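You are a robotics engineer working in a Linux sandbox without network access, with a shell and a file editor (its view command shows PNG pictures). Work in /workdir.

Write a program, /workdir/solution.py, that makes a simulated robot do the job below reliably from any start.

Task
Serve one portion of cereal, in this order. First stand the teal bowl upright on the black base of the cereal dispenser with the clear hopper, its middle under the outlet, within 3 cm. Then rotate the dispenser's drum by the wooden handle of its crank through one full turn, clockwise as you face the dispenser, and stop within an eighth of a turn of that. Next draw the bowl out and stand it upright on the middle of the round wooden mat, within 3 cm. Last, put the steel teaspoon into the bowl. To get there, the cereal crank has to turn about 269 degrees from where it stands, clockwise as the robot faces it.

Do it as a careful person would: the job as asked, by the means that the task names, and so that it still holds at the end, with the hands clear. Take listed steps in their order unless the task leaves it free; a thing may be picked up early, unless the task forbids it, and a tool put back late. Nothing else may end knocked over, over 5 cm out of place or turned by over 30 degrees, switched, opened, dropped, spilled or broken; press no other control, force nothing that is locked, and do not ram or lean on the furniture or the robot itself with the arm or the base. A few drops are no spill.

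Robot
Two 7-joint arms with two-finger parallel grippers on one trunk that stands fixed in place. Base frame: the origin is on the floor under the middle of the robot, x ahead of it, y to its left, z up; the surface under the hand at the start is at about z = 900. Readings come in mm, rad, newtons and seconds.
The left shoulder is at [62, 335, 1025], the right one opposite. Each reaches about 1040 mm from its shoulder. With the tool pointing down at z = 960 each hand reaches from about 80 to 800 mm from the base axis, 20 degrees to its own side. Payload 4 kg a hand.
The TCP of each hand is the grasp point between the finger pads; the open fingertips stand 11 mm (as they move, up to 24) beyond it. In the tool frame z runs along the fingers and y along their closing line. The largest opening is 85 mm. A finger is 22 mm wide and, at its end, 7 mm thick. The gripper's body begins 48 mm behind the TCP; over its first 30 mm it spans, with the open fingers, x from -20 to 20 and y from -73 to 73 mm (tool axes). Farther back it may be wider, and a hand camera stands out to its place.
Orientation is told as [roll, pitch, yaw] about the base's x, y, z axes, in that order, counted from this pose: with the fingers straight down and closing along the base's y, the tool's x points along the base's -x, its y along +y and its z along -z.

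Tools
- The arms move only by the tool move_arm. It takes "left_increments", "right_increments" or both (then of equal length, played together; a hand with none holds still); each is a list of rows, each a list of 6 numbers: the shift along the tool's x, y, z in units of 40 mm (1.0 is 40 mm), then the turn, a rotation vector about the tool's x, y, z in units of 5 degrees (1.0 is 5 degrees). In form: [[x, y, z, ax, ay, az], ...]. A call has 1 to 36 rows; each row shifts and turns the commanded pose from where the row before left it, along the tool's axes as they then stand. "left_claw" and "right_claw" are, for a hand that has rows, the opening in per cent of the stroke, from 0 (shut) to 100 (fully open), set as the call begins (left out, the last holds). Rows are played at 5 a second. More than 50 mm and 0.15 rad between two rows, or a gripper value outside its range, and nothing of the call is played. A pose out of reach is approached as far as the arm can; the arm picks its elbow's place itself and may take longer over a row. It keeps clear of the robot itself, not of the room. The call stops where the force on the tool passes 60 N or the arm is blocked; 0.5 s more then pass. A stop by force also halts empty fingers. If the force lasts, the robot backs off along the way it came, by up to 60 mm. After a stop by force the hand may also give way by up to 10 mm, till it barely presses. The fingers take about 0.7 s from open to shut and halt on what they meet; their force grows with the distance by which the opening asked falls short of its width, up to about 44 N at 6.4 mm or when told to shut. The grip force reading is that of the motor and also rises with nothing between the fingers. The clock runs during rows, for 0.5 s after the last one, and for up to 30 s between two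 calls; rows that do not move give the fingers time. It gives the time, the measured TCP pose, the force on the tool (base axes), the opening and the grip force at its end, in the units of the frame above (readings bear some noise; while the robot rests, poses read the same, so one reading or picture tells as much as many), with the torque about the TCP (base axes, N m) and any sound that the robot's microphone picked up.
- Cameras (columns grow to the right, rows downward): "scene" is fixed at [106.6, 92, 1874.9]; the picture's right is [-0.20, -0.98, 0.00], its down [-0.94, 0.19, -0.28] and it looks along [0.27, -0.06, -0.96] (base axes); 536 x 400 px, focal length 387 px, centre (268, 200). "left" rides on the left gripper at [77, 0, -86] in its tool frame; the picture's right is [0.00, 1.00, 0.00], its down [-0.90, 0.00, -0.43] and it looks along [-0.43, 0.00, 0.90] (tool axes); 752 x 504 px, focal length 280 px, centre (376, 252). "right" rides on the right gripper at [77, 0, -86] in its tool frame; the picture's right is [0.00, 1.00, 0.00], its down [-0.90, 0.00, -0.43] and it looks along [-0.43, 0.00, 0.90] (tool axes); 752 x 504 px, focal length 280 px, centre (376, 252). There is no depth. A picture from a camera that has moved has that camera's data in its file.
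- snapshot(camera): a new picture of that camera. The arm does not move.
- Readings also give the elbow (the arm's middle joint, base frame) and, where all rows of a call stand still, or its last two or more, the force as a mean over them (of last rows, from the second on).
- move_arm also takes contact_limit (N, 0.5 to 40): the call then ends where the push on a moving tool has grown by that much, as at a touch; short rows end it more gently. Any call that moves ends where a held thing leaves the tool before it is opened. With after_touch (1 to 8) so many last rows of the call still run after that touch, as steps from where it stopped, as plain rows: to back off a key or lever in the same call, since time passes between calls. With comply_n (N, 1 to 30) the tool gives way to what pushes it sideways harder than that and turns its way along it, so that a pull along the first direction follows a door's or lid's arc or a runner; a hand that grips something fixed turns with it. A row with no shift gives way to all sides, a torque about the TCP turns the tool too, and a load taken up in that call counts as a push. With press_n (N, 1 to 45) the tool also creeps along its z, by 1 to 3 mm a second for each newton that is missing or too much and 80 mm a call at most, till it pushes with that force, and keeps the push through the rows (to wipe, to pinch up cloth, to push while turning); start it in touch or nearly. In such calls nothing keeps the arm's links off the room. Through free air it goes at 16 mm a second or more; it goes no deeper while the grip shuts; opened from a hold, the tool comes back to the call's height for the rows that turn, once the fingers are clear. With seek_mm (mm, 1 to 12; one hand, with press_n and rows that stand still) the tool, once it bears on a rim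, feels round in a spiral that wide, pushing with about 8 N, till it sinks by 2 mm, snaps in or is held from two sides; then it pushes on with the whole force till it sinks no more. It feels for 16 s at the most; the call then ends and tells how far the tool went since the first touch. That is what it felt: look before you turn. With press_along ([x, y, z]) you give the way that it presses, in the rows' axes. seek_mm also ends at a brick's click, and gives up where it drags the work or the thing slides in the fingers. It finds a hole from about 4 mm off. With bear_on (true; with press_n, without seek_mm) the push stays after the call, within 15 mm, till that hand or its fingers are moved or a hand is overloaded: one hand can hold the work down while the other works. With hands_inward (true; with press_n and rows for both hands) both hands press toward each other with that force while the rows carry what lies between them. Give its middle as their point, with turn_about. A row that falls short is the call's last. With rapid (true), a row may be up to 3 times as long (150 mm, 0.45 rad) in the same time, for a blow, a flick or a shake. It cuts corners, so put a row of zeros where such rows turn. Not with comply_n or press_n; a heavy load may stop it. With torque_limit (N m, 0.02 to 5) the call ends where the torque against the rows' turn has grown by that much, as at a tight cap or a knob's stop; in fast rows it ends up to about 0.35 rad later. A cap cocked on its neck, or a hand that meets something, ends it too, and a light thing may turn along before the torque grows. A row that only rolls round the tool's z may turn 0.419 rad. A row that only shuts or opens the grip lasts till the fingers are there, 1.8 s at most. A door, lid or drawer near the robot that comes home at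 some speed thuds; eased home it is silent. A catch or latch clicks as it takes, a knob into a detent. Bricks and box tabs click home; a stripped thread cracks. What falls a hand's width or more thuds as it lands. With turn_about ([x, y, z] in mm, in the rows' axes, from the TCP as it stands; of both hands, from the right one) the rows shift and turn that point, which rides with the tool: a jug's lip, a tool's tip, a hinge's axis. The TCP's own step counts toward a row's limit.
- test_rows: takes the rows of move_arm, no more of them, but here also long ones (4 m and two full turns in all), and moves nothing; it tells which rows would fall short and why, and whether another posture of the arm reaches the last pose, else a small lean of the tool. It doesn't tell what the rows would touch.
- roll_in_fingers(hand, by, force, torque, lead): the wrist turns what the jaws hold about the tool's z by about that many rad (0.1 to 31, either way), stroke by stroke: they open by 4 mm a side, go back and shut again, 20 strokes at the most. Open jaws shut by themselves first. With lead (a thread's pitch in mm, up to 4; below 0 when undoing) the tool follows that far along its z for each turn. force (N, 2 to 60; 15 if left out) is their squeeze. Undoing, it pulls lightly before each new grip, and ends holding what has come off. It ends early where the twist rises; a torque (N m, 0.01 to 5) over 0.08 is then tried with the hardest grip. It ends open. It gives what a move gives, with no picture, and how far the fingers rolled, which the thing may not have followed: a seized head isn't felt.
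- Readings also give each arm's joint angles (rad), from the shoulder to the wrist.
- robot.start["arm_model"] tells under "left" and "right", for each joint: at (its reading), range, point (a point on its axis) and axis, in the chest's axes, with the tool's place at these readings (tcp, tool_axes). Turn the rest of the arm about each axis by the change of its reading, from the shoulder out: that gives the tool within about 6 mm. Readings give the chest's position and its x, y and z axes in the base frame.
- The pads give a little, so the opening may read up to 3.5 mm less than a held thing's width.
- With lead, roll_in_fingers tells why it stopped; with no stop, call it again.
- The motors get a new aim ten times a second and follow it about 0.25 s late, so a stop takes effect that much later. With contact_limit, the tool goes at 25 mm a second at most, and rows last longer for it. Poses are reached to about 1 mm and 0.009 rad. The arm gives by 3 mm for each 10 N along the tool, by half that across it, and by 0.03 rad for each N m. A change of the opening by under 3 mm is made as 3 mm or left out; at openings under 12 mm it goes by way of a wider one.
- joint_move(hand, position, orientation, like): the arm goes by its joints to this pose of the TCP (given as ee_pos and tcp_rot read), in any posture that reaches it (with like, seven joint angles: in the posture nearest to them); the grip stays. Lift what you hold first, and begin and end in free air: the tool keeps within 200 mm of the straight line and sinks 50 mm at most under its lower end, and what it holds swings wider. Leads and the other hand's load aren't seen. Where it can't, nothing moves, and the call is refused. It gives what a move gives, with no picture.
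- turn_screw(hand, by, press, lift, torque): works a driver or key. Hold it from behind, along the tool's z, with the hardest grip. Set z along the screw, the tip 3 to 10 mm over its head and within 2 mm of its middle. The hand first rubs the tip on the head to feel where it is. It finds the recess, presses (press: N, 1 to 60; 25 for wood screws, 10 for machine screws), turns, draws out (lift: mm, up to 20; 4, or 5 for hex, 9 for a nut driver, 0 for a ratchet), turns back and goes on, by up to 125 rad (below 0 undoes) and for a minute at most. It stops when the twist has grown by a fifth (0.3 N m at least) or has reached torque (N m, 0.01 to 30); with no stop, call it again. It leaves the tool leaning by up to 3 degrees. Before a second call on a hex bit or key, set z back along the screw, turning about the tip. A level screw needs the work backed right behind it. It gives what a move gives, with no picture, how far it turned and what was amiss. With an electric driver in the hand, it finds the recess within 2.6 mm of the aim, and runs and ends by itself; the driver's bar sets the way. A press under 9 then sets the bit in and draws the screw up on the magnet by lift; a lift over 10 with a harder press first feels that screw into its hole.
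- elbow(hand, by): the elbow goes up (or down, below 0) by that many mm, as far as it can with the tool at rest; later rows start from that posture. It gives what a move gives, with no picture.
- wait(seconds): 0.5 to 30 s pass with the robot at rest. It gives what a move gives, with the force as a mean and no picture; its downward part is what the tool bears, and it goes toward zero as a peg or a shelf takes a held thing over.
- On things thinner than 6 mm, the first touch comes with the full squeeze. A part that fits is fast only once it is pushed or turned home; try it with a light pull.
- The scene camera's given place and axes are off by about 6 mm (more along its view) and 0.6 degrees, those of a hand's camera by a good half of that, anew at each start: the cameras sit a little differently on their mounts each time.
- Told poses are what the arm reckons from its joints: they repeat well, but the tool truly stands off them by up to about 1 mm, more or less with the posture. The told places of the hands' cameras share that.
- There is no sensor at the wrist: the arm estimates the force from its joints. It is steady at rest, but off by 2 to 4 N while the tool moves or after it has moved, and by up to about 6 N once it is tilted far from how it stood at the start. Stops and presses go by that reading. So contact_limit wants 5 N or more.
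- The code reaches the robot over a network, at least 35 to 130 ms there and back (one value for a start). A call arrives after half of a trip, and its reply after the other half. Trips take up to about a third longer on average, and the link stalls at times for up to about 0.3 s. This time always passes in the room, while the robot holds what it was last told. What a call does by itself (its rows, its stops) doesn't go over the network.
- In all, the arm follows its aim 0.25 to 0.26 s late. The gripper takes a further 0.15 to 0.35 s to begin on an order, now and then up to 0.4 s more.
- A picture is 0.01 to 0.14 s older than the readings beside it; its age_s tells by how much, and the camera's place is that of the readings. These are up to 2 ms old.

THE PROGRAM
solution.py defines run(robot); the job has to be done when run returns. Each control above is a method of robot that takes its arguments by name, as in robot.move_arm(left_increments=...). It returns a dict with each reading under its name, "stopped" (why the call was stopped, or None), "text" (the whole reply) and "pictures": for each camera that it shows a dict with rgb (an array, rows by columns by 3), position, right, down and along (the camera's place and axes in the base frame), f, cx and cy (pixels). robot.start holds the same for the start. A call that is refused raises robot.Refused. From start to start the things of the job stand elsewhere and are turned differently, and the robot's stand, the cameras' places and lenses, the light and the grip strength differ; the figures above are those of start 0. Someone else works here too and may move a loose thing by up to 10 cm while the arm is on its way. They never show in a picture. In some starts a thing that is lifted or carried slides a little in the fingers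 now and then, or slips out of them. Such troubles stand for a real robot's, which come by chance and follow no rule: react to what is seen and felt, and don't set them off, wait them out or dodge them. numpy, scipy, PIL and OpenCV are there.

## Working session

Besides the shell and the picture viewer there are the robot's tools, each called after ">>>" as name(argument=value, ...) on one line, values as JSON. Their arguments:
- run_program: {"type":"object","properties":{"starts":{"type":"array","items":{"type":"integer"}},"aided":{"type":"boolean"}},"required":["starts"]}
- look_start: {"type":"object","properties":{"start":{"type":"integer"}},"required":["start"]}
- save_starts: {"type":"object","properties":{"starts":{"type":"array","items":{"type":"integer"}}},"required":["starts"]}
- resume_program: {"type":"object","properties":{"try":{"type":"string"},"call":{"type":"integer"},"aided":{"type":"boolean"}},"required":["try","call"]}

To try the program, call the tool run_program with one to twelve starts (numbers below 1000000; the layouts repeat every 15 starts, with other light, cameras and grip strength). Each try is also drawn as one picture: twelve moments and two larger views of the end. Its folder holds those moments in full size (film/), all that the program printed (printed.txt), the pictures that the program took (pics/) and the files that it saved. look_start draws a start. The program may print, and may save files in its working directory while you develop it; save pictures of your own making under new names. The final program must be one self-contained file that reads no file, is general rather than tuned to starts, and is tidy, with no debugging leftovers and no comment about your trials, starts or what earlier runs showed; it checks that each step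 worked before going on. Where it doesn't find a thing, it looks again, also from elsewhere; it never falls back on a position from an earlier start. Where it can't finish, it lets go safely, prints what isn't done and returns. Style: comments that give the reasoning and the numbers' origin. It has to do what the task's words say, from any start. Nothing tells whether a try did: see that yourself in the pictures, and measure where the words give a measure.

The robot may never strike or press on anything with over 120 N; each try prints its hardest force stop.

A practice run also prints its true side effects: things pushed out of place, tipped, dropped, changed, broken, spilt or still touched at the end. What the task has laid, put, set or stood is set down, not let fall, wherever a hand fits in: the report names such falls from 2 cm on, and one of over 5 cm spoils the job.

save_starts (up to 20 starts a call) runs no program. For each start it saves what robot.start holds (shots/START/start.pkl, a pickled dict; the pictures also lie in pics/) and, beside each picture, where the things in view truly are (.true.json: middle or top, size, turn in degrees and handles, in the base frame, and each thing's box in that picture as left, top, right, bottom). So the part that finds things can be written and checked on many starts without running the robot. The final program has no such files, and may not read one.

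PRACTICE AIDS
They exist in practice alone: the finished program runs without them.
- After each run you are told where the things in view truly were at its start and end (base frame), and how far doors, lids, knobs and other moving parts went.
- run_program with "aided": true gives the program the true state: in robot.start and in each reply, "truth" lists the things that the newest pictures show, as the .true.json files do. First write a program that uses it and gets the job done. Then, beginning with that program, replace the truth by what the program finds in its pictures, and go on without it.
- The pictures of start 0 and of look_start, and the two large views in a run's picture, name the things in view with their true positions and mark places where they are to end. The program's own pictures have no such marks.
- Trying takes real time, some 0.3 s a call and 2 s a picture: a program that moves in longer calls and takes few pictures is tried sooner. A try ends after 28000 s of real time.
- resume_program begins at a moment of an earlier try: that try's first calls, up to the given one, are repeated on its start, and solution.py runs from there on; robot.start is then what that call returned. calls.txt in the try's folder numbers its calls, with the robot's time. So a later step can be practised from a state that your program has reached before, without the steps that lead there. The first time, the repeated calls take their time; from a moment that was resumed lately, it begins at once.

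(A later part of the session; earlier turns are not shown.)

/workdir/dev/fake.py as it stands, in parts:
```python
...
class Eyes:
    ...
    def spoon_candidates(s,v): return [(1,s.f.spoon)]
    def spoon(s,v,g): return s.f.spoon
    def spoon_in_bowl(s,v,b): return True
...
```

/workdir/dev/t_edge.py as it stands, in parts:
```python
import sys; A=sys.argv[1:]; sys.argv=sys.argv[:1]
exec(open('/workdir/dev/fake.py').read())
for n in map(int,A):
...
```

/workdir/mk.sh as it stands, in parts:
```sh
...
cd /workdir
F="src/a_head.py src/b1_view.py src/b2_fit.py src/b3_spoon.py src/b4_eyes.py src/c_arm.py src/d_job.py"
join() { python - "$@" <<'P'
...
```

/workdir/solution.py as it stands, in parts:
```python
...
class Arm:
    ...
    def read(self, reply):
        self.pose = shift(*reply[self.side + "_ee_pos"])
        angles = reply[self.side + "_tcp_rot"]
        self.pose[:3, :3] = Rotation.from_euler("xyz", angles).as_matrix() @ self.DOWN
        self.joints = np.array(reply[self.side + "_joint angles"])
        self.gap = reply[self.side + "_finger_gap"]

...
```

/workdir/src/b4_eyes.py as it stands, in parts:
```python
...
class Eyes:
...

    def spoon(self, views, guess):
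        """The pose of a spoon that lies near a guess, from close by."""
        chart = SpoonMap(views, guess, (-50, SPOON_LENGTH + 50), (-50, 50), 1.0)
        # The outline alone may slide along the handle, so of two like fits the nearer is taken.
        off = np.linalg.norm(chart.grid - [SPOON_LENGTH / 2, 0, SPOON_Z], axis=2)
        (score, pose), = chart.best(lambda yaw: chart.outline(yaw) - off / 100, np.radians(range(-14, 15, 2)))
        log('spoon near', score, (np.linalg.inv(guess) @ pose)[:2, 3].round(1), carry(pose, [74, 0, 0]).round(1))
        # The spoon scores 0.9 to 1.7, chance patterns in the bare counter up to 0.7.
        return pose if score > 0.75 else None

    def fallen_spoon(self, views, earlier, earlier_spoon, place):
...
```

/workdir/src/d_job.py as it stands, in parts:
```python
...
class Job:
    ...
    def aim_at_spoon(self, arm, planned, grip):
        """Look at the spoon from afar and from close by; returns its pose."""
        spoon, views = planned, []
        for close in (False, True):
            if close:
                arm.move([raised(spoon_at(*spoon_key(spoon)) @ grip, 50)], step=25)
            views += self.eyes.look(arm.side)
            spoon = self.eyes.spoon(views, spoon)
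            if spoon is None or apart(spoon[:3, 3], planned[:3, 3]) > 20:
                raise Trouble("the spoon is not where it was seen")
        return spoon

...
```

>>> run_program(starts=[136,121,106,108], aided=true)

```text
start 136: the program ran to its end; ended at 724 s after 298 calls; force stops 0; side effects: none; picture: runs/021_start136/film.png
truly, at the start (base frame, mm): cereal bowl middle [272.0, 15.0, 930.0], turned -175.0 degrees; spot under the cereal dispenser top [560.0, -36.0, 912.0], turned -90.0 degrees; cereal crank middle [488.0, -55.0, 1063.0], turned to 91.2 degrees (shut 0.0, open 360.0); trivet middle [288.0, 222.0, 905.0], turned -119.0 degrees; teaspoon middle [336.0, -135.0, 903.0], turned 1.0 degrees; crock spigot middle [419.0, -300.0, 1128.0], turned to 0.0 degrees (shut 0.0, open 70.0); water crock middle [549.0, -300.0, 1078.0], turned -90.0 degrees; cereal dispenser middle [578.0, -36.0, 1080.0], turned -90.0 degrees; sandwich press switch middle [439.0, 270.0, 928.0], turned to -7.0 degrees (shut -7.0, open 7.0); dish brush middle [240.0, -376.0, 920.0], turned 90.0 degrees; sandwich press plate middle [553.0, 380.0, 993.0], turned to -0.0 degrees (shut 0.0, open 100.0); water cupboard drawer middle [409.0, -178.0, 771.0], slid to 0.0 (shut 0.0, open 406.0); sandwich press middle [576.0, 380.0, 934.0], turned -90.0 degrees
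truly, at the end (base frame, mm): cereal bowl middle [289.0, 220.0, 940.0], turned -180.0 degrees; spot under the cereal dispenser top [560.0, -36.0, 912.0], turned -90.0 degrees; cereal crank middle [488.0, -36.0, 1082.0], turned to 358.2 degrees (shut 0.0, open 360.0); trivet middle [288.0, 222.0, 905.0], turned -119.0 degrees; teaspoon middle [296.0, 194.0, 952.0], turned 103.0 degrees; crock spigot middle [419.0, -300.0, 1128.0], turned to 0.0 degrees (shut 0.0, open 70.0); water crock middle [549.0, -300.0, 1078.0], turned -90.0 degrees; dish brush middle [240.0, -376.0, 920.0], turned 90.0 degrees; sandwich press switch middle [439.0, 270.0, 928.0], turned to -7.0 degrees (shut -7.0, open 7.0); sandwich press plate middle [553.0, 380.0, 993.0], turned to -0.0 degrees (shut 0.0, open 100.0); measuring beaker middle [280.0, 524.0, 948.0], turned 90.0 degrees
truly, parts that move: cereal crank turns from 0 (shut) to 360 (open) degrees: 91.2 at the start, 91.2 to 358.2 on the way, 358.2 at the end; crock spigot turns from 0 (shut) to 70 (open) degrees: 0 at the start, 0 to 0 on the way, 0 at the end; sandwich press switch turns from -7 (shut) to 7 (open) degrees: -7 at the start, -7 to -7 on the way, -7 at the end; sandwich press plate turns from 0 (shut) to 100 (open) degrees: -0 at the start, -0 to -0 on the way, -0 at the end; water cupboard drawer slides from 0 (shut) to 406 (open) mm: 0 at the start, 0 to 0 on the way, 0 at the end; door-side garden louvre first slat turns from 0 (shut) to 76 (open) degrees: 35 at the start, 35 to 35 on the way, 35 at the end; door-side garden louvre second slat turns from 0 (shut) to 76 (open) degrees: 35 at the start, 35 to 35 on the way, 35 at the end; corner garden louvre crank turns from 0 (shut) to 300 (open) degrees: 140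 at the start, 140 to 140 on the way, 140 at the end
Trying to put the spoon into the bowl: the spoon is not where it was seen.
Trying to put the spoon into the bowl: the spoon is not where it was seen.
Trying to put the spoon into the bowl: no way was found that the arms can go.
Done.

start 121: the program ran to its end; ended at 670 s after 281 calls; force stops 0; side effects: none; picture: runs/021_start121/film.png
truly, at the start (base frame, mm): cereal bowl middle [272.0, 15.0, 930.0], turned -175.0 degrees; spot under the cereal dispenser top [560.0, -36.0, 912.0], turned -90.0 degrees; cereal crank middle [488.0, -55.0, 1063.0], turned to 91.2 degrees (shut 0.0, open 360.0); trivet middle [288.0, 222.0, 905.0], turned -119.0 degrees; teaspoon middle [336.0, -135.0, 903.0], turned 1.0 degrees; crock spigot middle [419.0, -300.0, 1128.0], turned to 0.0 degrees (shut 0.0, open 70.0); water crock middle [549.0, -300.0, 1078.0], turned -90.0 degrees; sandwich press switch middle [439.0, 270.0, 928.0], turned to -7.0 degrees (shut -7.0, open 7.0); cereal dispenser middle [578.0, -36.0, 1080.0], turned -90.0 degrees; dish brush middle [240.0, -376.0, 920.0], turned 90.0 degrees; sandwich press plate middle [553.0, 380.0, 993.0], turned to -0.0 degrees (shut 0.0, open 100.0); sandwich press middle [576.0, 380.0, 934.0], turned -90.0 degrees; water cupboard drawer middle [409.0, -178.0, 771.0], slid to 0.0 (shut 0.0, open 406.0)
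truly, at the end (base frame, mm): cereal bowl middle [286.0, 221.0, 940.0], turned -179.0 degrees; spot under the cereal dispenser top [560.0, -36.0, 912.0], turned -90.0 degrees; cereal crank middle [488.0, -34.0, 1082.0], turned to 355.6 degrees (shut 0.0, open 360.0); trivet middle [288.0, 222.0, 905.0], turned -119.0 degrees; teaspoon middle [291.0, 199.0, 949.0], turned 105.0 degrees; crock spigot middle [419.0, -300.0, 1128.0], turned to 0.0 degrees (shut 0.0, open 70.0); water crock middle [549.0, -300.0, 1078.0], turned -90.0 degrees; dish brush middle [240.0, -376.0, 920.0], turned 90.0 degrees; sandwich press plate middle [553.0, 380.0, 993.0], turned to -0.0 degrees (shut 0.0, open 100.0); measuring beaker middle [280.0, 524.0, 948.0], turned 90.0 degrees
truly, parts that move: cereal crank turns from 0 (shut) to 360 (open) degrees: 91.2 at the start, 90.9 to 355.6 on the way, 355.6 at the end; crock spigot turns from 0 (shut) to 70 (open) degrees: 0 at the start, 0 to 0 on the way, 0 at the end; sandwich press switch turns from -7 (shut) to 7 (open) degrees: -7 at the start, -7 to -7 on the way, -7 at the end; sandwich press plate turns from 0 (shut) to 100 (open) degrees: -0 at the start, -0 to -0 on the way, -0 at the end; water cupboard drawer slides from 0 (shut) to 406 (open) mm: 0 at the start, 0 to 0 on the way, 0 at the end; door-side garden louvre first slat turns from 0 (shut) to 76 (open) degrees: 35 at the start, 35 to 35 on the way, 35 at the end; door-side garden louvre second slat turns from 0 (shut) to 76 (open) degrees: 35 at the start, 35 to 35 on the way, 35 at the end; snack cupboard drawer slides from 0 (shut) to 406 (open) mm: 0 at the start, 0 to 0 on the way, 0 at the end
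Trying to put the spoon into the bowl: the left arm was stopped (stopped in row 10 (left hand): the held thing left the tool).
Trying to put the spoon into the bowl: the fingers did not shut on the spoon.
Done.

start 106: the program ran to its end; ended at 436 s after 205 calls; force stops 0; side effects: none; picture: runs/021_start106/film.png
truly, at the start (base frame, mm): cereal bowl middle [272.0, 15.0, 930.0], turned -175.0 degrees; spot under the cereal dispenser top [560.0, -36.0, 912.0], turned -90.0 degrees; cereal crank middle [488.0, -54.0, 1063.0], turned to 91.2 degrees (shut 0.0, open 360.0); trivet middle [288.0, 222.0, 905.0], turned -119.0 degrees; teaspoon middle [337.0, -135.0, 903.0], turned 1.0 degrees; cereal dispenser middle [578.0, -36.0, 1080.0], turned -90.0 degrees; water crock middle [549.0, -300.0, 1078.0], turned -90.0 degrees; sandwich press switch middle [439.0, 270.0, 928.0], turned to -7.0 degrees (shut -7.0, open 7.0); dish brush middle [240.0, -376.0, 920.0], turned 90.0 degrees; sandwich press plate middle [553.0, 380.0, 993.0], turned to -0.0 degrees (shut 0.0, open 100.0); sandwich press middle [576.0, 380.0, 934.0], turned -90.0 degrees
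truly, at the end (base frame, mm): cereal bowl middle [288.0, 221.0, 940.0], turned -170.0 degrees; spot under the cereal dispenser top [560.0, -36.0, 912.0], turned -90.0 degrees; cereal crank middle [488.0, -35.0, 1082.0], turned to 359.2 degrees (shut 0.0, open 360.0); trivet middle [288.0, 222.0, 905.0], turned -119.0 degrees; teaspoon middle [295.0, 193.0, 953.0], turned 102.0 degrees; crock spigot middle [419.0, -300.0, 1128.0], turned to 0.0 degrees (shut 0.0, open 70.0); water crock middle [549.0, -300.0, 1078.0], turned -90.0 degrees; dish brush middle [240.0, -376.0, 920.0], turned 90.0 degrees; sandwich press plate middle [553.0, 380.0, 993.0], turned to -0.0 degrees (shut 0.0, open 100.0); measuring beaker middle [280.0, 524.0, 948.0], turned 90.0 degrees
truly, parts that move: cereal crank turns from 0 (shut) to 360 (open) degrees: 91.2 at the start, 90.8 to 359.3 on the way, 359.2 at the end; sandwich press switch turns from -7 (shut) to 7 (open) degrees: -7 at the start, -7 to -7 on the way, -7 at the end; sandwich press plate turns from 0 (shut) to 100 (open) degrees: -0 at the start, -0 to -0 on the way, -0 at the end; door-side garden louvre first slat turns from 0 (shut) to 76 (open) degrees: 35 at the start, 35 to 35 on the way, 35 at the end; crock spigot turns from 0 (shut) to 70 (open) degrees: 0 at the start, 0 to 0 on the way, 0 at the end; water cupboard drawer slides from 0 (shut) to 406 (open) mm: 0 at the start, 0 to 0 on the way, 0 at the end; door-side garden louvre second slat turns from 0 (shut) to 76 (open) degrees: 35 at the start, 35 to 35 on the way, 35 at the end; snack cupboard drawer slides from 0 (shut) to 406 (open) mm: 0 at the start, 0 to 0 on the way, 0 at the end
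Done.

start 108: the program ran to its end; ended at 444 s after 203 calls; force stops 0; side effects: none; picture: runs/021_start108/film.png
truly, at the start (base frame, mm): cereal bowl middle [532.0, -49.0, 930.0], turned 93.0 degrees; spot under the cereal dispenser top [742.0, -80.0, 912.0], turned -90.0 degrees; cereal crank middle [670.0, -99.0, 1063.0], turned to 91.2 degrees (shut 0.0, open 360.0); trivet middle [418.0, 142.0, 905.0], turned -64.0 degrees; teaspoon middle [581.0, -233.0, 903.0], turned 160.0 degrees; crock spigot middle [569.0, -400.0, 1128.0], turned to 0.0 degrees (shut 0.0, open 70.0); dish brush middle [422.0, -420.0, 920.0], turned 90.0 degrees; sandwich press switch middle [589.0, 170.0, 928.0], turned to -7.0 degrees (shut -7.0, open 7.0); water crock middle [699.0, -400.0, 1078.0], turned -90.0 degrees; sandwich press plate middle [703.0, 280.0, 993.0], turned to -0.0 degrees (shut 0.0, open 100.0); cereal dispenser middle [760.0, -80.0, 1080.0], turned -90.0 degrees; water cupboard drawer middle [559.0, -278.0, 771.0], slid to 0.0 (shut 0.0, open 406.0); measuring beaker middle [462.0, 480.0, 948.0], turned 90.0 degrees
truly, at the end (base frame, mm): cereal bowl middle [418.0, 141.0, 940.0], turned 111.0 degrees; spot under the cereal dispenser top [742.0, -80.0, 912.0], turned -90.0 degrees; cereal crank middle [670.0, -79.0, 1082.0], turned to 357.1 degrees (shut 0.0, open 360.0); trivet middle [418.0, 142.0, 905.0], turned -64.0 degrees; teaspoon middle [436.0, 122.0, 952.0], turned 133.0 degrees; crock spigot middle [569.0, -400.0, 1128.0], turned to 0.0 degrees (shut 0.0, open 70.0); dish brush middle [422.0, -420.0, 920.0], turned 90.0 degrees; measuring beaker middle [462.0, 480.0, 948.0], turned 90.0 degrees
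truly, parts that move: cereal crank turns from 0 (shut) to 360 (open) degrees: 91.2 at the start, 90.9 to 357.1 on the way, 357.1 at the end; crock spigot turns from 0 (shut) to 70 (open) degrees: 0 at the start, 0 to 0 on the way, 0 at the end; sandwich press switch turns from -7 (shut) to 7 (open) degrees: -7 at the start, -7 to -7 on the way, -7 at the end; sandwich press plate turns from 0 (shut) to 100 (open) degrees: -0 at the start, -0 to -0 on the way, -0 at the end; water cupboard drawer slides from 0 (shut) to 406 (open) mm: 0 at the start, 0 to 0 on the way, 0 at the end; door-side garden louvre second slat turns from 0 (shut) to 76 (open) degrees: 35 at the start, 35 to 35 on the way, 35 at the end; door-side garden louvre first slat turns from 0 (shut) to 76 (open) degrees: 35 at the start, 35 to 35 on the way, 35 at the end; snack cupboard drawer slides from 0 (shut) to 406 (open) mm: 0 at the start, 0 to 0 on the way, 0 at the end
Done.
```

```bash
cd /workdir; for n in 136 121; do echo == $n; sed 's/ real [0-9]*//; s/ q \[[^]]*\]//' runs/021_start$n/log.txt | awk '/STEP put the spoon/{f=1} f' | grep "TROUBLE\|^candid\|^fallen\|^serve\|^spoon\|^touch\|grasp_spoon fingers" | cut -c1-150; awk '/STEP put the spoon/{f=1} f' runs/021_start$n/log.txt | grep -o "'spoon', \[[^]]*\], [-0-9]*" | uniq | tr '\n' ' '; echo; done
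```

```text
== 136
candidates (1.0, [337.0, -134.0], True) (0.57, [301.0, -492.0], True) (0.49, [472.0, -119.0], True)
serve left [[-230, -99, -175], [-232, 91, -77]]
spoon near 0.946042107134207 [1.2 6.7] [ 335.7 -135.2  900. ]
spoon near 0.51726019543925 [-0.  0.] [ 335.7 -135.2  900. ]
TROUBLE the spoon is not where it was seen
candidates (1.1, [303.0, -496.0], True) (0.8, [426.0, 425.0], True) (0.43, [373.0, -55.0], True)
serve right [[-252, -461, 5], [-310, -461, 5], [-318, 95, 253]]
spoon near 0.5309533859282544 [2.  7.8] [ 304.1 -501.4  900. ]
TROUBLE the spoon is not where it was seen
candidates (0.85, [426.0, 425.0], True) (0.43, [373.0, -55.0], True) (0.38, [233.0, -258.0], True)
TROUBLE no way was found that the arms can go
candidates (0.5, [373.0, -55.0], True) (0.47, [426.0, 425.0], True) (0.47, [472.0, -119.0], True)
serve left [[-194, -20, -180], [-232, 92, -77]]
spoon near 0.8432147406546173 [ 1. -1.] [371.5 -54.  900. ]
spoon near 0.8021761119125665 [0. 0.] [371.5 -54.  900. ]
touch 0.74295154071865
265 move_arm grasp_spoon fingers left t 648.5 [360.7, -55.2, 927.0] F [1.3, -2.4, 4.5] gap 9.6  
'spoon', [336.0, -135.0, 903.0], 0 'spoon', [373.0, -54.0, 903.0], 0 'spoon', [327.0, 63.0, 947.0], 0 'spoon', [296.0, 194.0, 952.0], 27 
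== 121
candidates (1.52, [336.0, -135.0], True) (0.5, [421.0, 353.0], True) (0.43, [508.0, 53.0], True)
serve left [[-232, -102, -180], [-234, 92, -76]]
spoon near 1.3812533160288059 [0. 0.] [ 336.1 -134.7  900. ]
spoon near 1.1666162201704176 [1. 0.] [ 335.1 -134.7  900. ]
touch 0.04478172440065009
180 move_arm grasp_spoon fingers left t 394.8 [323.7, -135.1, 926.2] F [0.9, -1.8, 4.6] gap 9.6  
TROUBLE the left arm was stopped (stopped in row 10 (left hand): the held thing left the tool)
fallen 0.45301637 [325. -43. 900.] -141.0
candidates (1.69, [327.0, -38.0], True) (0.9, [325.0, -43.0], False) (0.61, [403.0, -40.0], True)
serve left [[-240, -9, -145], [-234, 93, -76]]
spoon near 1.3218496313922838 [ 5.2 -3.7] [323.9 -42.1 900. ]
spoon near 1.0935913137161795 [0. 0.] [323.9 -42.1 900. ]
touch -0.35521827559932717
217 move_arm grasp_spoon fingers left t 498.7 [315.5, -48.4, 925.5] F [-0.6, -0.8, 4.3] gap 0.0  
TROUBLE the fingers did not shut on the spoon
fallen 0.49610534 [353.  54. 900.] -138.00000000000003
candidates (1.2, [351.0, 49.0], True) (0.9, [353.0, 54.0], False) (0.38, [399.0, 139.0], True)
serve left [[-215, 78, -140], [-234, 93, -76]]
spoon near 1.2294528441972967 [ 2. -1.] [349.2  49.  900. ]
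spoon near 1.1615202697728486 [0. 0.] [349.2  49.  900. ]
touch -0.1552182755992817
251 move_arm grasp_spoon fingers left t 598.9 [340.7, 41.1, 926.0] F [1.9, -1.1, 3.9] gap 9.6  
'spoon', [336.0, -135.0, 903.0], 0 'spoon', [327.0, -39.0, 902.0], 178 'spoon', [355.0, 54.0, 902.0], 178 'spoon', [324.0, 74.0, 947.0], 178 'spoon', [291.0, 199.0, 949.0], 156 
```

```bash
cd /workdir; python - <<'E'
def edit(p,pairs):
    s=open(p).read()
    for a,b in pairs:
        assert s.count(a)==1,(s.count(a),a); s=s.replace(a,b)
    open(p,'w').write(s)
edit('src/b4_eyes.py',[('''    def spoon(self, views, guess):
        """The pose of a spoon that lies near a guess, from close by."""
''','''    def spoon(self, views, guess, least):
        """The pose of a spoon that lies near a guess, from close by, if its outline scores the least."""
'''),('''        # The spoon scores 0.9 to 1.7, chance patterns in the bare counter up to 0.7.
        return pose if score > 0.75 else None
''','''        return pose if score > least else None
''')])
edit('src/d_job.py',[('''            spoon = self.eyes.spoon(views, spoon)
''','''            # The spoon scores 0.8 to 1.7, bare counter up to 0.7. Poor light may leave it lower, and
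            # shutting the fingers on bare counter does no harm, so each new attempt asks a little less.
            spoon = self.eyes.spoon(views, spoon, 0.75 - 0.02 * self.attempt)
''')])
edit('dev/fake.py',[("def spoon(s,v,g):","def spoon(s,v,g,l):")])
E
./mk.sh dev; python dev/fake.py 1 6 | cut -c1-100; ./mk.sh final; python -m py_compile solution.py; awk 'length>120{print FNR": "length}' solution.py; md5sum solution.py; cp solution.py dev/final_v13.py; mkdir -p dev/src_v13; cp src/*.py dev/src_v13/; diff dev/final_v12.py solution.py | grep '^>'
```

```text
== 1 Done.
   10 s 113 swings [38, 44, 45, 47] ['7 26 44', '12 32 38', '3 31 64'] ['serve left [[-229, -99, -17
== 6 Done.
   5 s 93 swings [44, 45, 47, 50] ['2 32 62', '3 36 61', '4 5 65'] ['serve left [[-199, -184, -104],
ae1cb2aa1a908ed158f225cdd97f5999  solution.py
>         # A low lamp leaves hardly a glint, so the lack of one must not rule a place out.
>         return ((0.4 + mean(self.glint, (15, 28), 0)) * ramp(mean(self.plain, whole, 0), 0.5, 0.9)
>         # The outline is the surest sign, so it counts twice.
>         return chart.best(lambda yaw: np.maximum(chart.outline(yaw), 0) ** 2 * chart.setting(yaw),
>                           np.radians(range(0, 360, 5)), 8)
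>     def spoon(self, views, guess, least):
>         """The pose of a spoon that lies near a guess, from close by, if its outline scores the least."""
>         return pose if score > least else None
>     def serving_keys(self, spoon, first, turned, via=None):
>         """Key rows from the counter into the bowl: low across, head first over the rim, then head down.
> 
>         On the way the spoon is turned by an angle from its first heading, the one it had when planned.
>         """
>         room, start, yaw = self.room, spoon_key(spoon), first + turned
>         start[3] = first + wrap(start[3] - first)  # a closer look must not add a whole lap to that
>             near, *ends = (spoon_at(*key) @ grip for key in self.serving_keys(spoon, first, turned)[-5::2])
>                 choices.append((cost, arm, grip, approach, turned, min(at_spoon, at_bowl)))
>             for _, arm, grip, approach, turned, at_ends in choices:
>                     keys_for = functools.partial(self.serving_keys, first=first, turned=turned, via=via)
>                     keys = keys_for(spoon)
>                     below = [spoon_at(x, y, room.top + 9, yaw, 0) for x, y, _, yaw, _ in blend(keys[:-4], 35, 0.2)]
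>                         yield arm, approach + path, grip, keys_for
>         # A flat spoon scores about 1.5, with no glint 0.4, chance patterns up to 1; a close look will tell.
>                       if score > 0.3]
>             # The spoon scores 0.8 to 1.7, bare counter up to 0.7. Poor light may leave it lower, and
>             # shutting the fingers on bare counter does no harm, so each new attempt asks a little less.
>             spoon = self.eyes.spoon(views, spoon, 0.75 - 0.02 * self.attempt)
>             arm, _, grip, keys_for = self.begin(self.serving_options(planned), SPOON_GAP)
>         self.move_spoon(arm, grip, keys_for(self.aim_at_spoon(arm, planned, grip)), STEM_WIDTH)
```

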